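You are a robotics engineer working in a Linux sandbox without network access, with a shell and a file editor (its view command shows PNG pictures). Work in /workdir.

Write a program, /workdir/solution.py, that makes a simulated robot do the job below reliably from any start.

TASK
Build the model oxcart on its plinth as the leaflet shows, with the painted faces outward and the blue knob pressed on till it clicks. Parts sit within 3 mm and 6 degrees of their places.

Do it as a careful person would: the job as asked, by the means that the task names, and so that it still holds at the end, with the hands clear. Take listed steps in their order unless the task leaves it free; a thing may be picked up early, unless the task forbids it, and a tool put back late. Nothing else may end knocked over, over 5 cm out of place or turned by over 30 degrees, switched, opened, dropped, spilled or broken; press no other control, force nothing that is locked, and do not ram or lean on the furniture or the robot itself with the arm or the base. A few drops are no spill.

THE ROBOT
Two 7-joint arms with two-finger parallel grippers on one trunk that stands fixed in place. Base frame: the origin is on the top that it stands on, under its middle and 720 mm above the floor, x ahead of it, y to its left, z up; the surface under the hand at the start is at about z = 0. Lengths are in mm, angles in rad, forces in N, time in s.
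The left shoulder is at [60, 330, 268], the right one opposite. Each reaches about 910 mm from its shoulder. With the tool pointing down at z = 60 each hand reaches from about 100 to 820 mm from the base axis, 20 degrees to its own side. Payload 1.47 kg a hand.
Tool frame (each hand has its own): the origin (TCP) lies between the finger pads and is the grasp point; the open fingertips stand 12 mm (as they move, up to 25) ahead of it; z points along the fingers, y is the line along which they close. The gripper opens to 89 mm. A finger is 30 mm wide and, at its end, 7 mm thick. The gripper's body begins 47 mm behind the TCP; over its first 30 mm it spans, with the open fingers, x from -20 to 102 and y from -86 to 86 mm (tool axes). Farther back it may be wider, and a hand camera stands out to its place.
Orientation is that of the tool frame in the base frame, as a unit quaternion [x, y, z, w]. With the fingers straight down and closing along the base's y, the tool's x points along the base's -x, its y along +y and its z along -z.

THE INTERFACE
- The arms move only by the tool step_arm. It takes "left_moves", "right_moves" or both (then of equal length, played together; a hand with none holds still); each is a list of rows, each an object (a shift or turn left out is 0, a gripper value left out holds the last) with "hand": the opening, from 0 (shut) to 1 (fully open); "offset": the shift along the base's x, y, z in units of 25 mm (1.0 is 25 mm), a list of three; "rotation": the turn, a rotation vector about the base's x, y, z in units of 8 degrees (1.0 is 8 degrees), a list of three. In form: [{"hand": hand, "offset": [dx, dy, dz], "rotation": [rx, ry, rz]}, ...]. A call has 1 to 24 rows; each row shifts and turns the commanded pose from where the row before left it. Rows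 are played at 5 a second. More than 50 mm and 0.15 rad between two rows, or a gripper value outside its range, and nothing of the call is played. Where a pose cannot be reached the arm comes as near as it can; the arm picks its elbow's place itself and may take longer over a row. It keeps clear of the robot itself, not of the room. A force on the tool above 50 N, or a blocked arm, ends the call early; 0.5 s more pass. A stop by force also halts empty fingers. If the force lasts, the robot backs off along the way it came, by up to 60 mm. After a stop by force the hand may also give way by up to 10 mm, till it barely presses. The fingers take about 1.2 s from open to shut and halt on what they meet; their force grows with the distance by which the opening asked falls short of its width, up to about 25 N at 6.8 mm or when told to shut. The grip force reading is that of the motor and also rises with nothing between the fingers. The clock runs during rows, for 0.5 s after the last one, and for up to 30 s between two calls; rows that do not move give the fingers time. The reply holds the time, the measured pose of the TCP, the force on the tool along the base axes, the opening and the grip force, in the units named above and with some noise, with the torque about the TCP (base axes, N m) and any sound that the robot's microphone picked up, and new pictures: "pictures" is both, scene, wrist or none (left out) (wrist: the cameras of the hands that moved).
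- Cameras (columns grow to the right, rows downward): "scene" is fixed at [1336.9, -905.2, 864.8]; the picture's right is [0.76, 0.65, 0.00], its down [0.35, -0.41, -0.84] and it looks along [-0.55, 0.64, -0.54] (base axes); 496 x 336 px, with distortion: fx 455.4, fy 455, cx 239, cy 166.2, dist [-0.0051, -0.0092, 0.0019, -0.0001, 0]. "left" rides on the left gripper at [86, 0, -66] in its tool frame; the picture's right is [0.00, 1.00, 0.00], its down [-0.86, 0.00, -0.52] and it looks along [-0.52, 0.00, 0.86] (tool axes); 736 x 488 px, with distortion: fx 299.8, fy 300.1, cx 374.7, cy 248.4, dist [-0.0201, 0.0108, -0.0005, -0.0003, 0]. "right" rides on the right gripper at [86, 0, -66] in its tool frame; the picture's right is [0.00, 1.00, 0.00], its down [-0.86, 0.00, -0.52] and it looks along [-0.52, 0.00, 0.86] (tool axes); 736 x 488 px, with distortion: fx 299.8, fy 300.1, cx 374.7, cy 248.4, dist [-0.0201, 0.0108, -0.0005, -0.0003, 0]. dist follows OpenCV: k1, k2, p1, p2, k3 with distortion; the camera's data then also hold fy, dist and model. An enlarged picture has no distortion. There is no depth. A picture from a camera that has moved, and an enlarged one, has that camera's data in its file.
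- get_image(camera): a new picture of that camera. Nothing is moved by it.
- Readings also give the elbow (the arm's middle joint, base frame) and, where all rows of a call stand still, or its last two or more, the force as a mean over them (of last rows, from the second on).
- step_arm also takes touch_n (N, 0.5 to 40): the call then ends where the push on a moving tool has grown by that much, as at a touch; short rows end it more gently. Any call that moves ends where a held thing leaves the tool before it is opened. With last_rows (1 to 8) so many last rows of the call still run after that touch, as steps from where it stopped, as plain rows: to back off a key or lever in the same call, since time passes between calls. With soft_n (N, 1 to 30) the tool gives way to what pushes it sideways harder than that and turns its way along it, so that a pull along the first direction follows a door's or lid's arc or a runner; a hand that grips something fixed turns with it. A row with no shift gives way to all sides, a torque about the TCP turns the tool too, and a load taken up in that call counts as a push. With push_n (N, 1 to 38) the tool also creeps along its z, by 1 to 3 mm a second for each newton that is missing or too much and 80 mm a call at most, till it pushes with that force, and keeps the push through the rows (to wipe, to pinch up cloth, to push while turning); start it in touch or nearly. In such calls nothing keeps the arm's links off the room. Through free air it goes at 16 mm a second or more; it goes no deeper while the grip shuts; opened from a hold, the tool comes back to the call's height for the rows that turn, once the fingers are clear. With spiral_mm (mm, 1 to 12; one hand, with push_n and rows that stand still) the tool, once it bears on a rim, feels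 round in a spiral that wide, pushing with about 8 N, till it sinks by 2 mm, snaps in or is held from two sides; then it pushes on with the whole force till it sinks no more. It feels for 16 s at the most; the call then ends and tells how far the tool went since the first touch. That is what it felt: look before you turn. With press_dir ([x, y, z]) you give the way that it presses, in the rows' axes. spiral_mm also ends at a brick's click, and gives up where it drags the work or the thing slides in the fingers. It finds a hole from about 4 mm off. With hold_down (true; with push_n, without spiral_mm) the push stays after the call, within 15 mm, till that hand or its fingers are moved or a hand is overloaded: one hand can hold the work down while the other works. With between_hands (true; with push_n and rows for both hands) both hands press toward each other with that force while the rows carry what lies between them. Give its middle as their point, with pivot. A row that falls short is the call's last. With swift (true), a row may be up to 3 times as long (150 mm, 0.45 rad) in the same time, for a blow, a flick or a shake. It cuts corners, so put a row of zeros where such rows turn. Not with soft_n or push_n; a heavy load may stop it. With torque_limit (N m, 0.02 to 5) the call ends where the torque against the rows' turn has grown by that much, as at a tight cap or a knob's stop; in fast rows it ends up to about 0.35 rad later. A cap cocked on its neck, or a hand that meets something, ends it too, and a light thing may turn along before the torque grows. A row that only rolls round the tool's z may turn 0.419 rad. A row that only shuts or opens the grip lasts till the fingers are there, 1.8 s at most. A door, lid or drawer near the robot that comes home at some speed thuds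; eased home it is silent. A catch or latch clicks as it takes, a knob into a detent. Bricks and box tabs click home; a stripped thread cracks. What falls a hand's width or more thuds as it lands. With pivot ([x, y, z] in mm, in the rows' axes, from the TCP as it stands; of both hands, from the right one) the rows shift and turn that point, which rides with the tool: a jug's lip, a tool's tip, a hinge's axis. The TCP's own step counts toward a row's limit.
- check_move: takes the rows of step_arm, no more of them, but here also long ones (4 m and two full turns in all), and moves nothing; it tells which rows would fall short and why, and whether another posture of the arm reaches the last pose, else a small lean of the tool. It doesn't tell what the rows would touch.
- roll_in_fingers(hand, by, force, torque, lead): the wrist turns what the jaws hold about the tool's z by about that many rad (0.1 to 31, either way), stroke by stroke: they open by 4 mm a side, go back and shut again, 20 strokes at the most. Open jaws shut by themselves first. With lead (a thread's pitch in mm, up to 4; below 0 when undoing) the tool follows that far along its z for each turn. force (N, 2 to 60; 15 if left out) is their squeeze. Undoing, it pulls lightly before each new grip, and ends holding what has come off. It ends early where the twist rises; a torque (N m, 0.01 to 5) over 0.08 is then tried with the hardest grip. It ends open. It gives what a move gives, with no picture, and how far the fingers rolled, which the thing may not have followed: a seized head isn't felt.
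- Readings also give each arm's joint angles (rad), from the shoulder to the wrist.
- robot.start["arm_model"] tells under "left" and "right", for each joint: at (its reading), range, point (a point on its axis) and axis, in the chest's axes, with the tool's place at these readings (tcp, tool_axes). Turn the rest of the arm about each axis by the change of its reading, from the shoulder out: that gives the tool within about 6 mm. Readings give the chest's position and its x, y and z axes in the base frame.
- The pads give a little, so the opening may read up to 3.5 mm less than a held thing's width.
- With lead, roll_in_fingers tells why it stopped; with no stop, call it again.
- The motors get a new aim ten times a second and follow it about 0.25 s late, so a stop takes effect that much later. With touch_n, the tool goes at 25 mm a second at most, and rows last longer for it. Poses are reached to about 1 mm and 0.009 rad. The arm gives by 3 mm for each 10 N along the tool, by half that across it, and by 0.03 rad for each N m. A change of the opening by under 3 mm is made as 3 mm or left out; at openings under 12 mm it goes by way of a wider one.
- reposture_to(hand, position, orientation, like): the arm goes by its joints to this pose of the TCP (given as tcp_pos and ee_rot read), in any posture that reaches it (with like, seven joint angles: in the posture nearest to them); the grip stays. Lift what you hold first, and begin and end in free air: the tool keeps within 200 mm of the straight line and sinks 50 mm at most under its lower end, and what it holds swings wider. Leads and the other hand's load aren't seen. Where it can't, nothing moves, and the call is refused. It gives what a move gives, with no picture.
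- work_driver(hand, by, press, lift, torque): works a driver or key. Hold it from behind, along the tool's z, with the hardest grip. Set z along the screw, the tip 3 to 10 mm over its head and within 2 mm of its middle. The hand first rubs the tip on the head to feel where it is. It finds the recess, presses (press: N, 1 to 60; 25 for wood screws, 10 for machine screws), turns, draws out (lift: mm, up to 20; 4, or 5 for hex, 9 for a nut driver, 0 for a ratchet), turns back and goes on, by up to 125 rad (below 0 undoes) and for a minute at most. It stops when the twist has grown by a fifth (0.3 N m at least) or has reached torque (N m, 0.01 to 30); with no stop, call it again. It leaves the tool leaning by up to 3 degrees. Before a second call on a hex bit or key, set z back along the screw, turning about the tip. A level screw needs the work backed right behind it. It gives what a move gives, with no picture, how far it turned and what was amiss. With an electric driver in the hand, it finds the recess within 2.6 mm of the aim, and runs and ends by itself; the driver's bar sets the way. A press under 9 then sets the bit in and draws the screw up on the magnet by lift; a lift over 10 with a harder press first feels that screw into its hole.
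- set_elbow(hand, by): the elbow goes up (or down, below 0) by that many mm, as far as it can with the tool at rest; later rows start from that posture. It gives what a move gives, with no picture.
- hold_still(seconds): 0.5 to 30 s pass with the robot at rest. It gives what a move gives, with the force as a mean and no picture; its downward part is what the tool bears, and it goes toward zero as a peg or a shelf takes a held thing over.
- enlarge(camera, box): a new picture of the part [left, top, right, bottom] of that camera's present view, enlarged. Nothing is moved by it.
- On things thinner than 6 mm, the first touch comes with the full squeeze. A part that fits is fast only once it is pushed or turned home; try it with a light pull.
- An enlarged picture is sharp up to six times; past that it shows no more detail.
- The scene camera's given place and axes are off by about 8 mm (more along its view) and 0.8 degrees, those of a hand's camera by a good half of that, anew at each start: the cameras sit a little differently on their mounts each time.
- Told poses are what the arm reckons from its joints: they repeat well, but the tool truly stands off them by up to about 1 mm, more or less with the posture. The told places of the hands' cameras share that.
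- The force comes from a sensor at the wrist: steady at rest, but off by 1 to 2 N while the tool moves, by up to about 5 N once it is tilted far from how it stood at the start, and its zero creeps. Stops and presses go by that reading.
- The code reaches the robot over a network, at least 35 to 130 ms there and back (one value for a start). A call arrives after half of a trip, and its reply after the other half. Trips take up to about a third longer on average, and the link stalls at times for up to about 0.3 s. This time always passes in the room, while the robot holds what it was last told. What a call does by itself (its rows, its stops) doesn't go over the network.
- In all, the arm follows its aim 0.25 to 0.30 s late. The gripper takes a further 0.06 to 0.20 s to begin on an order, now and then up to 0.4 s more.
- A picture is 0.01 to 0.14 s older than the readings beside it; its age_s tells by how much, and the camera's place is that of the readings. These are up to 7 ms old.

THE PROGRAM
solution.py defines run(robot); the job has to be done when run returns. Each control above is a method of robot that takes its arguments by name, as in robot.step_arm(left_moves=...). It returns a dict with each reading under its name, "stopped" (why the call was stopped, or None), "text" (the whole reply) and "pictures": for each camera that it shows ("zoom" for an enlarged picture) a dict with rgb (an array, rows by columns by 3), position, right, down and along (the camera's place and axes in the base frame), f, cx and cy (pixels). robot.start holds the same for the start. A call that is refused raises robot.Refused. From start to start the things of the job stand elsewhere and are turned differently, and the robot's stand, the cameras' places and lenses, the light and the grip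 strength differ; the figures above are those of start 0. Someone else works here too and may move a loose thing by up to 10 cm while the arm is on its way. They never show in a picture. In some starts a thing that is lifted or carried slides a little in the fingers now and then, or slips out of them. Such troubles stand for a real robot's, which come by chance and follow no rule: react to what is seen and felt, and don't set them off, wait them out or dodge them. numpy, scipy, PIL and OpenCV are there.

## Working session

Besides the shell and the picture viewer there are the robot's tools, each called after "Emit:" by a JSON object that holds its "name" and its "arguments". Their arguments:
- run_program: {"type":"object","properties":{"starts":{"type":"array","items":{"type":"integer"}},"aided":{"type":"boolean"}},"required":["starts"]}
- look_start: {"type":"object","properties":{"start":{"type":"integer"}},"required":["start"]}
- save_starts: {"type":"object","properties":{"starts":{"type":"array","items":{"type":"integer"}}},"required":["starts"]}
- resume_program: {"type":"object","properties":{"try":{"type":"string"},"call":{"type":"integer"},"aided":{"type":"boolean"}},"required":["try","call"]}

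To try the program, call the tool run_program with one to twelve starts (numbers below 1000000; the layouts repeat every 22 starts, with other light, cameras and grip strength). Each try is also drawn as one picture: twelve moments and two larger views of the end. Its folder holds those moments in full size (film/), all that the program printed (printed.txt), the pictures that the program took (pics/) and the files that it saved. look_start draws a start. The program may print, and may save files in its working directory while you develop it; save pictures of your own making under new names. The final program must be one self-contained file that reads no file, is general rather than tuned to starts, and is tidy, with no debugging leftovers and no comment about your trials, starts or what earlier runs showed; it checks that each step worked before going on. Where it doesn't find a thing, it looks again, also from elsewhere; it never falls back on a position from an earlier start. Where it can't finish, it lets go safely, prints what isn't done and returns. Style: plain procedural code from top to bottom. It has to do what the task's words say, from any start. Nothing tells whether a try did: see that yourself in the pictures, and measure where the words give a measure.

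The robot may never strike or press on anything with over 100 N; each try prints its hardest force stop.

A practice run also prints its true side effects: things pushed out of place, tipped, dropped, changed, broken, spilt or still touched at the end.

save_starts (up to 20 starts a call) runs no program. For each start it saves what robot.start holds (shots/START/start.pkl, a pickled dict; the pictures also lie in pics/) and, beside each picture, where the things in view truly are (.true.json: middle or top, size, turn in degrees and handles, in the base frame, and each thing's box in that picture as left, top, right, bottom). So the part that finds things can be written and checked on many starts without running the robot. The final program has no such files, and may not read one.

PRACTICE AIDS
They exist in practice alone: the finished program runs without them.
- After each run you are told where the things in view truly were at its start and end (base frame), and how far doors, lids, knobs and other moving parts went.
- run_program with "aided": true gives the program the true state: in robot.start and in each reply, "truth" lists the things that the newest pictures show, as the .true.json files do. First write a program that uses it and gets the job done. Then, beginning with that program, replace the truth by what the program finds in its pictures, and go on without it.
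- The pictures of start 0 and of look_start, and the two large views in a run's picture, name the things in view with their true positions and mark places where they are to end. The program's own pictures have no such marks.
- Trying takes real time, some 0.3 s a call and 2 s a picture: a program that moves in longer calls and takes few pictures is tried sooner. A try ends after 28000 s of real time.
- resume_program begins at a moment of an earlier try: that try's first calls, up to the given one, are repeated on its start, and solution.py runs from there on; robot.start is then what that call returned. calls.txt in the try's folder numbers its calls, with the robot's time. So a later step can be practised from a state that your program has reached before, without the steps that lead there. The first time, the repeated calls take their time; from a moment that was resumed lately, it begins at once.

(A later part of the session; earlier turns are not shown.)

```bash
cd /workdir; ls; ls src; wc -l src/*.py; cat /tmp/a0.txt | tail -20; cat /tmp/a1.txt | tail -20; ps aux | grep -c python
```

```text
dev
pics
runs
shots
solution.py
src
start0
a_geometry.py
b_shapes.py
c_vision.py
d_fit.py
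e_find.py
f_arm.py
g_look.py
h_plan.py
i_job.py
j_floor.py
k_knob.py
z_run.py
   171 src/a_geometry.py
    88 src/b_shapes.py
   105 src/c_vision.py
   151 src/d_fit.py
   308 src/e_find.py
   361 src/f_arm.py
   153 src/g_look.py
   271 src/h_plan.py
   376 src/i_job.py
   131 src/j_floor.py
    49 src/k_knob.py
    82 src/z_run.py
  2246 total
4
```

```bash
cd /workdir; cat dev/build.py; ls dev; ls -d runs/* 2>/dev/null | tail -20
```

```text
"""build.py [dev [until=NAME] [resume=RUN:step] [extra=FILE]] | final"""
import glob,sys,zlib,base64,pickle
src=''.join(open(f).read() for f in sorted(glob.glob('/workdir/src/[a-z]_*.py')))
open('/workdir/dev/sol.py','w').write(src)
dev=src+open('/workdir/dev/wrap.py').read()
open('/workdir/dev/soldev.py','w').write(dev)
if len(sys.argv)>1:
    o=dict(a.split('=') for a in sys.argv[2:])
    if 'until' in o: dev+=f"DEV['until']={o['until'].replace('_',' ')!r}\n"
    if 'resume' in o:
        r,s=o['resume'].split(':'); b=open(glob.glob(f'/workdir/runs/{r}/s_{s}.pkl')[0],'rb').read()
        dev+=f"DEV['resume']={base64.b64encode(zlib.compress(b))!r}\n"; print('resume at call',pickle.loads(b)[0])
    if 'extra' in o: dev+=open(o['extra']).read()
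    open('/workdir/solution.py','w').write(dev if sys.argv[1]=='dev' else src)
ba.py
build.py
cal4.py
drop.py
dry.py
dv.py
e1.py
e2.py
e3.py
e4.py
e5.py
e6.py
e7.py
e8.py
e9.py
ed.py
ev
fake.py
fit2.py
fitdim.py
geo.py
ld.py
ld2.py
lg
lint.py
lm.py
mont.py
om.py
ortho.py
parts0.py
parts1.py
py
sol.py
soldev.py
st004.pkl
st005.pkl
st2.pkl
t1.py
t10.py
t11.py
t12.py
t13.py
t14.py
t2.py
t20.py
t21.py
t22.py
t23.py
t24.py
t25.py
t26.py
t27.py
t28.py
t29.py
t3.py
t30.py
t31.py
t32.py
t33.py
t34.py
t4.py
t5.py
t6.py
t7.py
t8.py
t9.py
truth.py
vw.py
why.py
wrap.py
x1.py
xlib.py
runs/028_start48
runs/028_start49
runs/028_start50
runs/028_start53
runs/028_start54
runs/028_start56
runs/028_start57
runs/028_start58
runs/029_start0
runs/029_start1
runs/029_start11
runs/029_start13
runs/029_start15
runs/029_start16
runs/029_start2
runs/029_start20
runs/029_start21
runs/029_start4
runs/029_start5
runs/029_start8
```

```bash
cd /workdir; ps aux | grep python | head; cat src/a_geometry.py src/b_shapes.py src/c_vision.py src/d_fit.py
```

```text
agent    12064  0.0  0.0   4320  2648 ?        S    19:02   0:00 grep python
"""Builds the model oxcart on its plinth, in the order of the leaflet.

Lengths are in mm and poses are 4 x 4 matrices in the base frame. Every part is described by a few
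convex solids. The same description serves to find the part in the hand cameras' pictures, to
measure how it lies in the fingers, and to keep the hands clear of it.
"""
import functools
import itertools

import cv2
import numpy as np
from scipy.spatial import ConvexHull
from scipy.spatial.distance import cdist
from scipy.spatial.transform import Rotation

X, Y, Z = np.eye(3)
HANDS = ("left", "right")
PAINTS = ["unseen", "mark", "red", "blue", "yellow", "green", "wood", "brass", "black", "paper", "dark", "tray", "table", "room"]
STATE = {}


# ---------------------------------------------------------------- poses

def shift(x=0.0, y=0.0, z=0.0):
    pose = np.eye(4)
    pose[:3, 3] = x, y, z
    return pose


def twist(step):
    """The pose of a shift (first three numbers) and a rotation vector (last three)."""
    pose = shift(*step[:3])
    pose[:3, :3] = cv2.Rodrigues(np.array(step[3:], float))[0]
    return pose


def untwist(pose):
    return np.r_[pose[:3, 3], Rotation.from_matrix(pose[:3, :3]).as_rotvec()]


def turn(axis, degrees):
    return twist(np.r_[0, 0, 0, axis * np.radians(degrees)])


def inverse(pose):
    back = np.eye(4)
    back[:3, :3] = pose[:3, :3].T
    back[:3, 3] = -pose[:3, 3] @ pose[:3, :3]
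    return back


def carry(pose, points):
    return points @ pose[:3, :3].T + pose[:3, 3]


def unit(vectors):
    return vectors / np.maximum(np.linalg.norm(vectors, axis=-1, keepdims=True), 1e-9)


def dot(a, b):
    return (a * b).sum(-1)


# ---------------------------------------------------------------- solids

def box(xs, ys, zs, paint, bevel=0.0):
    """A box between the given bounds; a single number stands for minus to plus that number."""
    spans = [span if np.ndim(span) else (-span, span) for span in (xs, ys, zs)]
    return dict(corners=np.array(list(itertools.product(*spans)), float), paint=paint, bevel=bevel)


def lathe(axis, at, profile, paint, sides=20):
    """A round solid about the x, y or z axis (0, 1, 2) with a profile of (height, radius) pairs."""
    angles = np.arange(sides) * 2 * np.pi / sides
    ring = np.c_[np.cos(angles), np.sin(angles)] * (1 + (np.pi / sides) ** 2 / 3)
    corners = np.concatenate([np.c_[radius * ring, np.full(sides, height)] for height, radius in profile])
    return dict(corners=np.roll(corners, axis + 1, axis=1) + at, paint=paint, bevel=0.0)


def prism(half, outline, paint):
    """A solid that is 2 * half thick along x, with an outline of (y, z) pairs."""
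    return dict(corners=np.array([(x, y, z) for y, z in outline for x in (-half, half)], float), paint=paint, bevel=0.0)


def slab(half, outline, paint):
    """A solid that is 2 * half thick along y, with an outline of (x, z) pairs."""
    return dict(corners=np.array([(x, y, z) for x, z in outline for y in (half, -half)], float), paint=paint, bevel=0.0)


def peg(x, y, foot, tip, radius, chamfer):
    shoulder = tip - chamfer * np.sign(tip - foot)
    return lathe(2, (x, y, 0), [(foot, radius), (shoulder, radius), (tip, radius - chamfer)], "wood")


def disc(axis, at, radius, paint="mark", sides=16):
    """A round mark on a face, such as the mouth of a hole."""
    return dict(lathe(axis, at, [(-0.05, radius), (0.05, radius)], paint, sides), flat=True)


def hull_edges(hull, spacing):
    """Points along the edges of one solid, with the edge's direction and the two faces beside it."""
    rows = []
    for face, neighbours in enumerate(hull.neighbors):
        for slot, other in enumerate(neighbours):
            first, second = hull.equations[[face, other], :3]
            start, end = hull.points[np.delete(hull.simplices[face], slot)]
            length = np.linalg.norm(end - start)
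            if other < face or first @ second > 0.9999 or length < 0.3:
                continue
            count = int(np.ceil(length / spacing - 0.2)) or 1
            for share in (np.arange(count) + 0.5) / count:
                rows.append(np.r_[start + share * (end - start), (end - start) / length, first, second])
    return np.array(rows)


def hull_skin(hull, spacing):
    """Points spread evenly over the faces of one solid, with their normals."""
    triangles = hull.points[hull.simplices]
    areas = np.linalg.norm(np.cross(triangles[:, 1] - triangles[:, 0], triangles[:, 2] - triangles[:, 0]), axis=1) / 2
    count = int(areas.sum() / spacing ** 2) + 1
    faces = np.searchsorted(np.cumsum(areas), (np.arange(count) + 0.5) / count * areas.sum())
    shares = np.random.default_rng(0).dirichlet(np.ones(3), count)
    return np.c_[np.einsum("ij,ijk->ik", shares, triangles[faces]), hull.equations[faces, :3]]


def spread_out(skin):
    """Skin points in such an order that the first so many of them always cover the shape evenly."""
    places, order, gaps = skin[:, :6] * (1, 1, 1, 20, 20, 20), [0], np.inf
    while len(order) < min(len(skin), 1200):
        gaps = np.minimum(gaps, np.linalg.norm(places - places[order[-1]], axis=1))
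        order.append(gaps.argmax())
    return skin[order]


def depth_inside(shape, points):
    """How far each point lies outside the shape (a lower bound); below zero inside it."""
    gaps = points @ shape["planes"][:, :3].T + shape["planes"][:, 3]
    return np.maximum.reduceat(gaps, shape["first_plane"], axis=1).min(1)


def least_gap(shape, pose, points):
    """How near the nearest of these points comes to a shape at a pose; below zero inside it."""
    return depth_inside(shape, carry(inverse(pose), points)).min(initial=np.inf)


def make_shape(solids, spacing=2.5):
    """All that the program needs to know of a rigid thing made of these solids."""
    planes, edges, skin = [], [], np.zeros((0, 7))
    for solid in solids:
        hull = ConvexHull(solid["corners"])
        paint, flat = PAINTS.index(solid["paint"]), solid.get("flat", False)
        rows = hull_edges(hull, spacing)
        edges.append(np.c_[rows, np.tile([solid["bevel"], paint, flat], (len(rows), 1))])
        if flat:
            skin[(skin[:, :3] @ hull.equations[:, :3].T + hull.equations[:, 3]).max(1) < 0.3, 6] = paint
        else:
            planes.append(hull.equations[np.unique(hull.equations.round(3), axis=0, return_index=True)[1]])
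            rows = hull_skin(hull, spacing * 1.3)
            skin = np.r_[skin, np.c_[rows, np.full(len(rows), paint)]]
    edges = np.concatenate(edges)
    corners = np.concatenate([solid["corners"] for solid in solids])
    centre = (corners.min(0) + corners.max(0)) / 2
    shape = dict(planes=np.concatenate(planes), first_plane=np.cumsum([0] + [len(p) for p in planes[:-1]]),
                 solids=solids, corners=corners, centre=centre, radius=np.linalg.norm(corners - centre, axis=1).max())
    buried = [depth_inside(shape, edges[:, :3] + 0.4 * edges[:, a:a + 3] + lean * edges[:, b:b + 3]) < 0
              for a, b, lean in ((6, 9, -0.3), (9, 6, -0.3), (6, 9, 0.4))]
    seam = (buried[0] | buried[1]) & ~buried[2] & (edges[:, 14] == 0) & (dot(edges[:, 6:9], edges[:, 9:12]) < 0.5)
    skin = skin[depth_inside(shape, skin[:, :3] + 0.3 * skin[:, 3:6]) > 0]
    cloud = np.concatenate([corners, edges[:, :3], skin[:, :3]])
    cloud = cloud[np.unique((cloud / spacing).round(), axis=0, return_index=True)[1]]
    return dict(shape, edges=edges[~seam], skin=spread_out(skin), cloud=cloud)


# ---------------------------------------------------------------- the kit

SIGNS = (1, -1)
QUARTERS = list(itertools.product(SIGNS, SIGNS))
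YOKE_HALF = [[(8.9, 0), (23.8, 0), (27.9, 7.7), (8.9, 7.6)], [(16.7, 7.6), (27.9, 7.7), (40, 11.8), (40, 24.4), (16.7, 21.6)],
             [(40, 11.8), (52, 7.8), (57.8, 20.5), (40, 24.4)], [(52, 7.8), (56.2, 0), (65.6, 0), (67.7, 25.1), (57.8, 20.5)]]
SOLIDS = dict(
    plinth=[box(130, 100, (0, 14.5), "dark", 2.2), box((-60.7, -39.3), 25.6, (14.5, 61), "dark", 1.7),
            box((74.4, 89.8), 11.9, (14.5, 66.4), "dark", 1.7)] + [peg(-50, s * 16, 61, 73, 4, 1.6) for s in SIGNS],
    chassis=[box(11, 54, 11, "red"), box((11, 188), 8, (-4.5, 10.6), "red", 1.6), peg(176.1, 0, 10.6, 36.1, 4, 1.6)]
    + [solid for s in SIGNS for solid in (lathe(1, (0, 0, 0), [(s * 54, 8), (s * 97.1, 8), (s * 99.1, 6)], "wood"),
                                          peg(0, s * 30, 11, 20.6, 4, 1.55), disc(2, (0, s * 16, 11), 4.1),
                                          disc(2, (0, s * 87, 7.8), 2.5))],
    wheel=[lathe(1, (0, 0, 0), [(-5.7, 55), (5.7, 55)], "black", 48), disc(1, (0, -5.7, 0), 53.6, "red", 48),
           disc(1, (0, 5.7, 0), 53.6, "unseen", 48), lathe(1, (0, 0, 0), [(-11.5, 14), (-5.7, 14)], "red"),
           lathe(1, (0, 0, 0), [(5.7, 14), (12.5, 14)], "yellow"), disc(1, (0, 12.5, 0), 8.3), disc(1, (0, -11.5, 0), 8.3)],
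    pin=[lathe(2, (0, 0, 0), [(0, 2.33), (19.6, 2.33)], "brass", 16),
         lathe(2, (0, 0, 0), [(19.6, 5.45), (21.3, 6.4), (37.5, 6.4), (40.5, 4)], "brass")],
    floor=[box(75.1, 52.1, (0, 10), "mark"), dict(box(75.1, 52.1, (9.95, 10.05), "wood"), flat=True)]
    + [disc(2, (a * 62, b * 44.5, 10), 3.6) for a, b in QUARTERS] + [disc(2, (0, s * 30, 10), 4) for s in SIGNS],
    side=[box(52, 3.8, (0, 51.3), "red", 1.3)]
    + [solid for s in SIGNS for solid in (box((s * 52, s * 71.7), 5, (0, 57.2), "blue", 1.3),
                                          box((s * 52, s * 58.55), (-10.2, -5), (0, 57), "blue", 1.3),
                                          box((s * 65.5, s * 71.7), (-10.2, -5), (0, 57), "blue", 1.3),
                                          peg(s * 62, 0, 57.2, 69.4, 3.6, 1.4), peg(s * 62, 0, 0, -9.5, 3.5, 1.4))],
    gate=[box(38.7, 3.2, (0, 56.8), "red", 1.75)]
    + [disc(1, (x, s * 3.2, 28.4), radius, "unseen") for s in SIGNS for x, radius in ((0, 18), (-22, 12), (22, 12))],
    sack=[lathe(2, (0, 0, 0), [(0, 18.9), (6.4, 24), (43.3, 24), (48.6, 21.1), (60.3, 9.4)], "wood", 24),
          lathe(2, (0, 0, 0), [(60.3, 10), (62.8, 10)], "green"), lathe(2, (0, 0, 0), [(62.8, 9), (74, 14.7)], "wood")],
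    bar=[box(8, 53.9, (0, 11.5), "yellow")] + [disc(2, (0, s * 44.5, 11.5), 3.85) for s in SIGNS],
    yoke=[box(7.7, 16.7, (7.6, 21.6), "green"), disc(2, (0, 0, 21.6), 4.3)]
    + [prism(7.7, [(s * y, z) for y, z in piece], "green") for s in SIGNS for piece in YOKE_HALF],
    knob=[lathe(2, (0, 0, 0), [(0, 9.1), (15.1, 9.1), (20.6, 4)], "blue")],
    body_tray=[box((-86.7, 223.1), (-54, 226), (0, 7.9), "tray", 0.8), box((-86.7, -79.8), (-54, 226), (7.9, 29.5), "tray", 0.8)]
    + [box((s * 45.7 - 4, s * 45.7 + 4), 45.2, (7.9, 16), "wood", 1) for s in SIGNS]
    + [lathe(2, (3.3 + a * 62, 130.75 + b * 25, 0), [(7.9, 9.4), (20, 9.4)], "wood") for a, b in QUARTERS]
    + [box((a * 50 - 6.7, a * 50 + 43.5), (203.8 + b * 3.5, 203.8 + b * 9.6), (7.9, 19.7), "wood", 1) for a, b in QUARTERS],
    wheel_tray=[box((-47.2, 262.9), 140, (0, 7.8), "tray", 1), box((-47.2, -40.2), 140, (7.8, 29.5), "tray", 1),
                box(10, 50, (7.8, 15.8), "wood", 1), box((140, 148.1), 20, (7.8, 21.6), "wood", 1)]
    + [box((76.7, 147.9), (a * 85 + b * 6.5, a * 85 + b * 12.2), (7.8, 23.5), "wood", 1) for a, b in QUARTERS]
    + [lathe(2, (228.1, s * 85, 0), [(7.8, 8.4), (31.8, 8.4)], "wood") for s in SIGNS],
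    leaflet=[slab(210, [(0, 4), (-2, 3), (-152.6, 256.7), (-150.6, 257.7)], "paper"),
             slab(200, [(-6, 0), (-155, 0), (-155, 250)], "unseen")],
    tables=[dict(box((-800, 0), 550, 0.05, "table"), flat=True), box((-620, 30), (566, 700), (40, 81), "unseen"),
            box((-260, -170), (610, 700), (81, 150), "unseen"), box((-620, 0), (665, 700), (81, 380), "unseen")],
    fingers=[solid for s in SIGNS for solid in (
        box(14.9, (s * 44.5, s * 46.8), (-25.9, 11), "black"), box(15.2, (s * 46.8, s * 52.2), (-28.4, 12.6), "black"),
        box(7.5, (s * 52.2, s * 58.35), (-28.4, -0.3), "black"),
        prism(18, [(s * y, z) for y, z in ((46.5, -33), (50.5, -27), (59.5, -26), (78, -47), (70, -58), (44.5, -49))], "unseen"))])
HALF_TURN = turn(Z, 180)
HOLDERS = dict(
    wheel_tray=[("chassis", shift(0, 0, 26.8)), ("wheel", shift(112.3, 85, 63)), ("wheel", shift(112.3, -85, 63) @ HALF_TURN)],
    body_tray=[("floor", shift(0.35, 0.7, 16)), ("side", shift(3.3, 105.7, 20.2) @ HALF_TURN), ("side", shift(3.3, 155.8, 20.2)),
               ("gate", shift(-31.6, 203.8, 8)), ("gate", shift(68.4, 203.8, 8))])
SOLIDS.update({"full_" + tray: SOLIDS[tray] + [dict(solid, corners=carry(place, solid["corners"]))
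                                               for kind, place in parts for solid in SOLIDS[kind]] for tray, parts in HOLDERS.items()})


@functools.lru_cache(None)
def shape_of(kind):
    return make_shape(SOLIDS[kind], 10.0 if kind == "tables" else 5.0 if kind.endswith(("plinth", "leaflet", "tray")) else 2.5)


def tip_ahead(width):
    """How far the fingertips stand ahead of the TCP at this opening."""
    return np.sqrt(55 ** 2 - (width / 2 - 9) ** 2) - 30


@functools.lru_cache(None)
def hand_shape(width, with_camera=True):
    """The gripper in the tool frame, at an opening in whole mm."""
    half, tip = width / 2, tip_ahead(width)
    swing = np.arcsin((half - 9) / 55) + 0.5
    knuckle = (35 + 55 * np.sin(swing), -91 + 55 * np.cos(swing))
    solids = [box(23, 53, (-85, -46), "unseen"), box(38, 52, (-150, -85), "unseen"), box((-57, -22), 20, (-120, -77), "unseen"),
              lathe(2, (0, 0, 0), [(-250, 40), (-150, 40)], "unseen", 8)]
    if with_camera:
        solids += [slab(22, [(84, -68), (102, -55), (114, -80), (86, -100)], "unseen"),
                   slab(22, [(86, -95), (114, -85), (60, -150), (38, -150), (38, -120)], "unseen")]
    for s in SIGNS:
        link = [(half + 2, tip - 45), (half + 14, tip - 39), (half + 32, tip - 57), (half + 26, tip - 68), (14, -80)]
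        solids += [box(15.4, (s * half, s * (half + 7.8)), (tip - 45, tip), "unseen"),
                   box(9, (s * (half + 7), s * (half + 14)), (tip - 45, tip - 7), "unseen"),
                   prism(17, [(s * y, z) for y, z in link], "unseen"),
                   prism(9, [(s * y, z) for y, z in ((half + 26, tip - 56), knuckle, (40, -97), (30, -88))], "unseen")]
    return make_shape(solids, 7.0)


# ---------------------------------------------------------------- pictures

CAMERA_AT = np.array([86.0, 0.0, -66.0])


def make_view(hand, picture, stances):
    """A picture without distortion, with how both hands stood when it was taken."""
    lens = np.array([[picture["f"], 0, picture["cx"] - 0.5], [0, picture.get("fy", picture["f"]), picture["cy"] - 0.5], [0, 0, 1]])
    rgb = picture["rgb"]
    if "dist" in picture:
        maps = cv2.initUndistortRectifyMap(lens, np.array(picture["dist"]), None, lens, rgb.shape[1::-1], cv2.CV_32FC1)
        rgb = cv2.remap(rgb, *maps, cv2.INTER_LINEAR, borderMode=cv2.BORDER_REPLICATE)
    on_tool, axes = shift(*CAMERA_AT), np.c_[picture["right"], picture["down"], picture["along"]]
    on_tool[:3, :3] = stances[hand]["told"][:3, :3].T @ Rotation.from_matrix(axes).as_matrix()
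    return dict(hand=hand, rgb=cv2.GaussianBlur(rgb.astype(np.float32), (0, 0), 0.7), lens=lens, stances=dict(stances), on_tool=on_tool)


def tool_pose(stance):
    """Where a tool truly stands: the told pose with the small error that the pictures reveal."""
    return stance["told"] @ twist(stance["error"]["step"])


def camera_pose(view):
    return tool_pose(view["stances"][view["hand"]]) @ view["on_tool"] @ twist(STATE["mounts"][view["hand"]]["step"])


def project(view, to_camera, points):
    """Pixels of points, given the pose of their frame in the camera's frame."""
    rays = points @ (view["lens"] @ to_camera[:3, :3]).T + view["lens"] @ to_camera[:3, 3]
    return rays[..., :2] / np.maximum(rays[..., 2:], 1.0)


def in_picture(view, pixels, margin=3):
    rows, columns = view["rgb"].shape[:2]
    return (pixels > margin).all(-1) & (pixels[..., 0] < columns - margin) & (pixels[..., 1] < rows - margin)


def sample(image, pixels):
    pixels = pixels.astype(np.float32)
    return cv2.remap(image, pixels, None, cv2.INTER_LINEAR, borderMode=cv2.BORDER_REPLICATE)


def hidden(points, eye, blockers):
    """Which points cannot be seen from the eye for these (shape, pose) pairs."""
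    covered = np.zeros(len(points), bool)
    lengths = np.linalg.norm(eye - points, axis=1)
    rays = (eye - points) / lengths[:, None]
    for shape, pose in blockers:
        to_centre = carry(pose, shape["centre"]) - points
        nearest = np.clip(dot(to_centre, rays), 0, lengths)[:, None] * rays
        near = np.flatnonzero(~covered & (np.linalg.norm(to_centre - nearest, axis=1) < shape["radius"]))
        if len(near):
            normals = pose[:3, :3] @ shape["planes"][:, :3].T
            gaps = (points[near] - pose[:3, 3]) @ normals + shape["planes"][:, 3] + 0.15
            rates = rays[near] @ normals
            crossings = -gaps / np.where(np.abs(rates) < 1e-9, 1e-9, rates)
            enter = np.maximum.reduceat(np.where(rates < -1e-9, crossings, 0.3), shape["first_plane"], axis=1)
            leave = np.minimum.reduceat(np.where(rates >= -1e-9, crossings, 1e9), shape["first_plane"], axis=1)
            covered[near] = (np.maximum(enter, 0.3) < np.minimum(leave, lengths[near, None])).any(1)
    return covered


def outline(shape, pose, view, blockers):
    """The points of a shape's edges that a view shows, and for each the direction across the edge."""
    to_camera = inverse(camera_pose(view)) @ pose
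    eye = inverse(to_camera)[:3, 3]
    edges = shape["edges"]
    sight = unit(eye - edges[:, :3])
    first, second = dot(sight, edges[:, 6:9]), dot(sight, edges[:, 9:12])
    rim = (first > 0) != (second > 0)
    crease = (np.minimum(first, second) > 0.15) & (dot(edges[:, 6:9], edges[:, 9:12]) < 0.75) & (edges[:, 14] == 0)
    keep = (rim | crease) & (edges[:, 13] > 0)
    edges, rim, sight = edges[keep], rim[keep], sight[keep]
    middle = unit(edges[:, 6:9] + edges[:, 9:12])
    across = unit(np.cross(edges[:, 3:6], sight))
    across *= np.where(dot(across, middle) < 0, -1, 1)[:, None]
    rounding = np.where(rim[:, None], across, middle) - middle / np.maximum(dot(middle, edges[:, 6:9]), 0.3)[:, None]
    points = edges[:, :3] + edges[:, 12:13] * rounding
    keep = np.flatnonzero(in_picture(view, project(view, to_camera, points)))
    keep = keep[~hidden(carry(pose, edges[keep, :3]), carry(pose, eye), [(shape, pose)] + blockers)]
    return dict(points=points[keep], across=across[keep], along=edges[keep, 3:6], rim=rim[keep],
                paint=edges[keep, 13].astype(int), pixel=np.linalg.norm(eye - points[keep], axis=1) / view["lens"][0, 0])


def find_edges(view, to_camera, line, reach):
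    """For each outline point: how far off (mm) the likeliest edge of the picture lies, and how clear it is."""
    half = int(np.clip(2 * reach / np.median(line["pixel"]), 4, 60))
    steps = np.arange(-half - 6, half + 7) / 2
    probes = line["points"][:, None] + (line["pixel"][:, None] * steps)[..., None] * line["across"][:, None]
    aside = (1.2 * line["pixel"][:, None] * line["along"])[:, None]
    colours = sum(sample(view["rgb"], project(view, to_camera, probes + k * aside)) for k in (-1, 0, 1)) / 3
    chances = paint_chances()[line["paint"][:, None], colour_bins(view["hand"], colours)]
    inside, outside = (chances[:, :-12] + chances[:, 3:-9]) / 2, (chances[:, 12:] + chances[:, 9:-3]) / 2
    fitting = np.where(line["rim"][:, None], np.maximum(inside - outside, 0.3 * inside), 0.5 * np.minimum(inside, outside))
    fitting = np.where(line["paint"][:, None] > 1, 0.1 + 0.9 * fitting, 0.4)
    slope = np.linalg.norm(colours[:, 6:-4] - colours[:, 4:-6], axis=2) / (colours[:, 5:-5].mean(2) + 40)
    before, here, after = slope[:, :-2], slope[:, 1:-1], slope[:, 2:]
    steps = steps[6:-6]
    worth = ((here > before) & (here >= after)) * np.minimum(here, 0.15) * fitting * np.exp(-5 * (steps / half) ** 2)
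    best = np.arange(len(worth)), worth.argmax(1)
    finer = (before - after)[best] / np.minimum((before + after - 2 * here)[best], -1e-6) / 4
    clarity = np.clip((here[best] - 0.025) / 0.08, 0, 1) * (worth[best] > 0)
    return (steps[best[1]] + np.clip(finer, -0.5, 0.5)) * line["pixel"], clarity, fitting[best]


# ---------------------------------------------------------------- fitting things to pictures

def slack(shifts, degrees):
    """How far a pose may plausibly be off: mm along and degrees about the three axes."""
    return np.r_[np.broadcast_to(shifts, 3), np.radians(np.broadcast_to(degrees, 3))]


FREE, RESTING = slack(20, 20), slack((20, 20, 0.5), (0.4, 0.4, 20))
STANCE_SLACK, MOUNT_SLACK = slack(0.45, 0.08), slack((4, 4, 8), 0.5)
SPIN_AXIS = dict(wheel=Y, pin=Z, sack=Z, knob=Z)


def seat(thing, parent, pose, play):
    """Ties a thing to its parent: None for the table, a hand's name, or another thing."""
    thing.update(parent=parent, seat=pose, step=np.zeros(6), slack=play)
    return thing


def step_frame(thing, stances=None):
    """The frame in which a thing's step from its seat counts: its parent's axes at its own origin."""
    parent = thing["parent"]
    if parent is None:
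        frame = np.eye(4)
    elif isinstance(parent, str):
        frame = tool_pose((stances or STATE["stances"])[parent])
    else:
        frame = pose_of(parent, stances)
    return frame @ shift(*thing["seat"][:3, 3])


def pose_of(thing, stances=None):
    return step_frame(thing, stances) @ twist(thing["step"]) @ shift(*-thing["seat"][:3, 3]) @ thing["seat"]


def set_pose(thing, pose):
    """Puts a thing at a pose, keeping its seat. A round thing is not turned about its own axis."""
    axis = SPIN_AXIS.get(thing["kind"], np.zeros(3))
    pose = pose @ twist(np.r_[0, 0, 0, axis * (untwist(inverse(pose) @ pose_of(thing))[3:] @ axis)])
    thing["step"] = untwist(inverse(step_frame(thing)) @ pose @ inverse(thing["seat"]) @ shift(*thing["seat"][:3, 3]))
    return thing


def centre_of(thing):
    return carry(pose_of(thing), shape_of(thing["kind"])["centre"])


def cloud_of(thing):
    return carry(pose_of(thing), shape_of(thing["kind"])["cloud"])


def root_of(thing):
    """The lowest of the things on which a thing sits."""
    return root_of(thing["parent"]) if isinstance(thing["parent"], dict) else thing


def among(thing, things):
    return any(thing is member for member in things)


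def blockers_in(view, but=None):
    """The shapes and poses of all that may hide something in this view."""
    stances = view["stances"]
    return ([(hand_shape(round(stance["width"]), hand != view["hand"]), tool_pose(stance)) for hand, stance in stances.items()]
            + [(shape_of(thing["kind"]), pose_of(thing, stances))
               for thing in STATE["things"] if thing is not but and not root_of(thing).get("lost")])


def seen_outline(thing, view):
    """The outline of a thing in a view, or None where it is too far off or too little of it shows."""
    pose, shape = pose_of(thing, view["stances"]), shape_of(thing["kind"])
    centre = carry(inverse(camera_pose(view)) @ pose, shape["centre"])
    if np.linalg.norm(centre) > 560 + shape["radius"] or np.linalg.norm(centre[:2]) > 1.5 * centre[2] + 1.8 * shape["radius"]:
        return None
    line = outline(shape, pose, view, [] if thing["kind"] == "fingers" else blockers_in(view, thing))
    return line if len(line["points"]) > 4 else None


def movers_of(thing, view):
    """Every unknown that moves a thing in a view: (unknown, frame of its step, sign)."""
    stances = view["stances"]
    own = stances[view["hand"]]
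    movers = [(STATE["mounts"][view["hand"]], camera_pose(view), -1), (own["error"], tool_pose(own), -1)]
    while isinstance(thing, dict):
        movers.append((thing, shift(*pose_of(thing, stances)[:3, 3] - step_frame(thing, stances)[:3, 3]) @ step_frame(thing, stances), 1))
        thing = thing["parent"]
    return movers + ([(stances[thing]["error"], tool_pose(stances[thing]), 1)] if thing else [])


def adjust(views, things, unknowns, reaches, more=()):
    """Moves the unknowns (things, tool errors, camera mounts) till the things' outlines lie on the pictures' edges.

    Each reach is how far (mm) one round looks for edges; more holds further (view, thing) pairs.
    Returns each unknown's remaining uncertainty.
    """
    columns = {id(unknown): slice(6 * i, 6 * i + 6) for i, unknown in enumerate(unknowns)}
    stiffness = np.concatenate([unknown["slack"] for unknown in unknowns]) ** -2
    for reach in reaches:
        matrix, pull = np.diag(stiffness), -stiffness * np.concatenate([unknown["step"] for unknown in unknowns])
        for view, thing in [*itertools.product(views, things), *more]:
            line = seen_outline(thing, view)
            if line is None:
                continue
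            pose = pose_of(thing, view["stances"])
            gaps, clarity, fitting = find_edges(view, inverse(camera_pose(view)) @ pose, line, reach)
            weights = clarity * fitting / ((1.5 * line["pixel"]) ** 2 + 0.25 ** 2)
            weights /= (1 + (gaps / np.maximum(reach / 4, 0.6 * line["pixel"])) ** 2) ** 1.5
            points, across = carry(pose, line["points"]), line["across"] @ pose[:3, :3].T
            slopes = []
            for unknown, frame, sign in movers_of(thing, view):
                if id(unknown) in columns:
                    rates = np.c_[across @ frame[:3, :3], np.cross(points - frame[:3, 3], across) @ frame[:3, :3]]
                    slopes.append((columns[id(unknown)], sign * rates))
            for rows, first in slopes:
                pull[rows] += first.T @ (weights * gaps)
                for others, second in slopes:
                    matrix[rows, others] += first.T @ (weights[:, None] * second)
        for unknown in unknowns:
            if unknown.get("kind") in SPIN_AXIS:
                spin = np.r_[0, 0, 0, (twist(unknown["step"]) @ unknown["seat"])[:3, :3] @ SPIN_AXIS[unknown["kind"]]]
                matrix[columns[id(unknown)], columns[id(unknown)]] += 1e8 * np.outer(spin, spin)
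        change = np.linalg.solve(matrix, pull)
        for unknown in unknowns:
            step, further = unknown["step"], change[columns[id(unknown)]]
            unknown["step"] = np.r_[step[:3] + further[:3], untwist(twist(further) @ twist(step))[3:]]
    return np.sqrt(np.diag(np.linalg.inv(matrix))).reshape(-1, 6)


def errors_in(views):
    """The errors of the told tool poses that bear on these views, each once."""
    return list({id(stance["error"]): stance["error"] for view in views for stance in view["stances"].values()}.values())


def calibrate_on_fingers(views):
    """Finds how a camera sits on its hand from where the open fingers stand in all of its pictures."""
    view = dict(views[0], rgb=np.sort([np.minimum(view["rgb"], 120) for view in views], axis=0)[-3:].mean(0))
    fingers, mount = seat(dict(kind="fingers"), view["hand"], np.eye(4), FREE), STATE["mounts"][view["hand"]]
    line = seen_outline(fingers, view)
    points, across = line["points"][line["rim"]], line["across"][line["rim"]]
    light = np.log(view["rgb"].max(2) + 10)

    def contrast(offset):
        to_camera = inverse(view["on_tool"] @ shift(*offset))
        inner, outer = (sample(light, project(view, to_camera, points[None] + k * across)) for k in (-1.5, 1.5))
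        return np.minimum(outer - inner, 0.6).mean()

    offsets = list(itertools.product(np.arange(-15, 16, 1.5), np.arange(-15, 16, 1.5), np.arange(-27, 28, 3.0)))
    mount["step"] = np.r_[max(offsets, key=contrast), 0, 0, 0]
    adjust([view], [fingers], [mount], (2.5, 2, 1.5, 1, 1))
    return view, fingers
```

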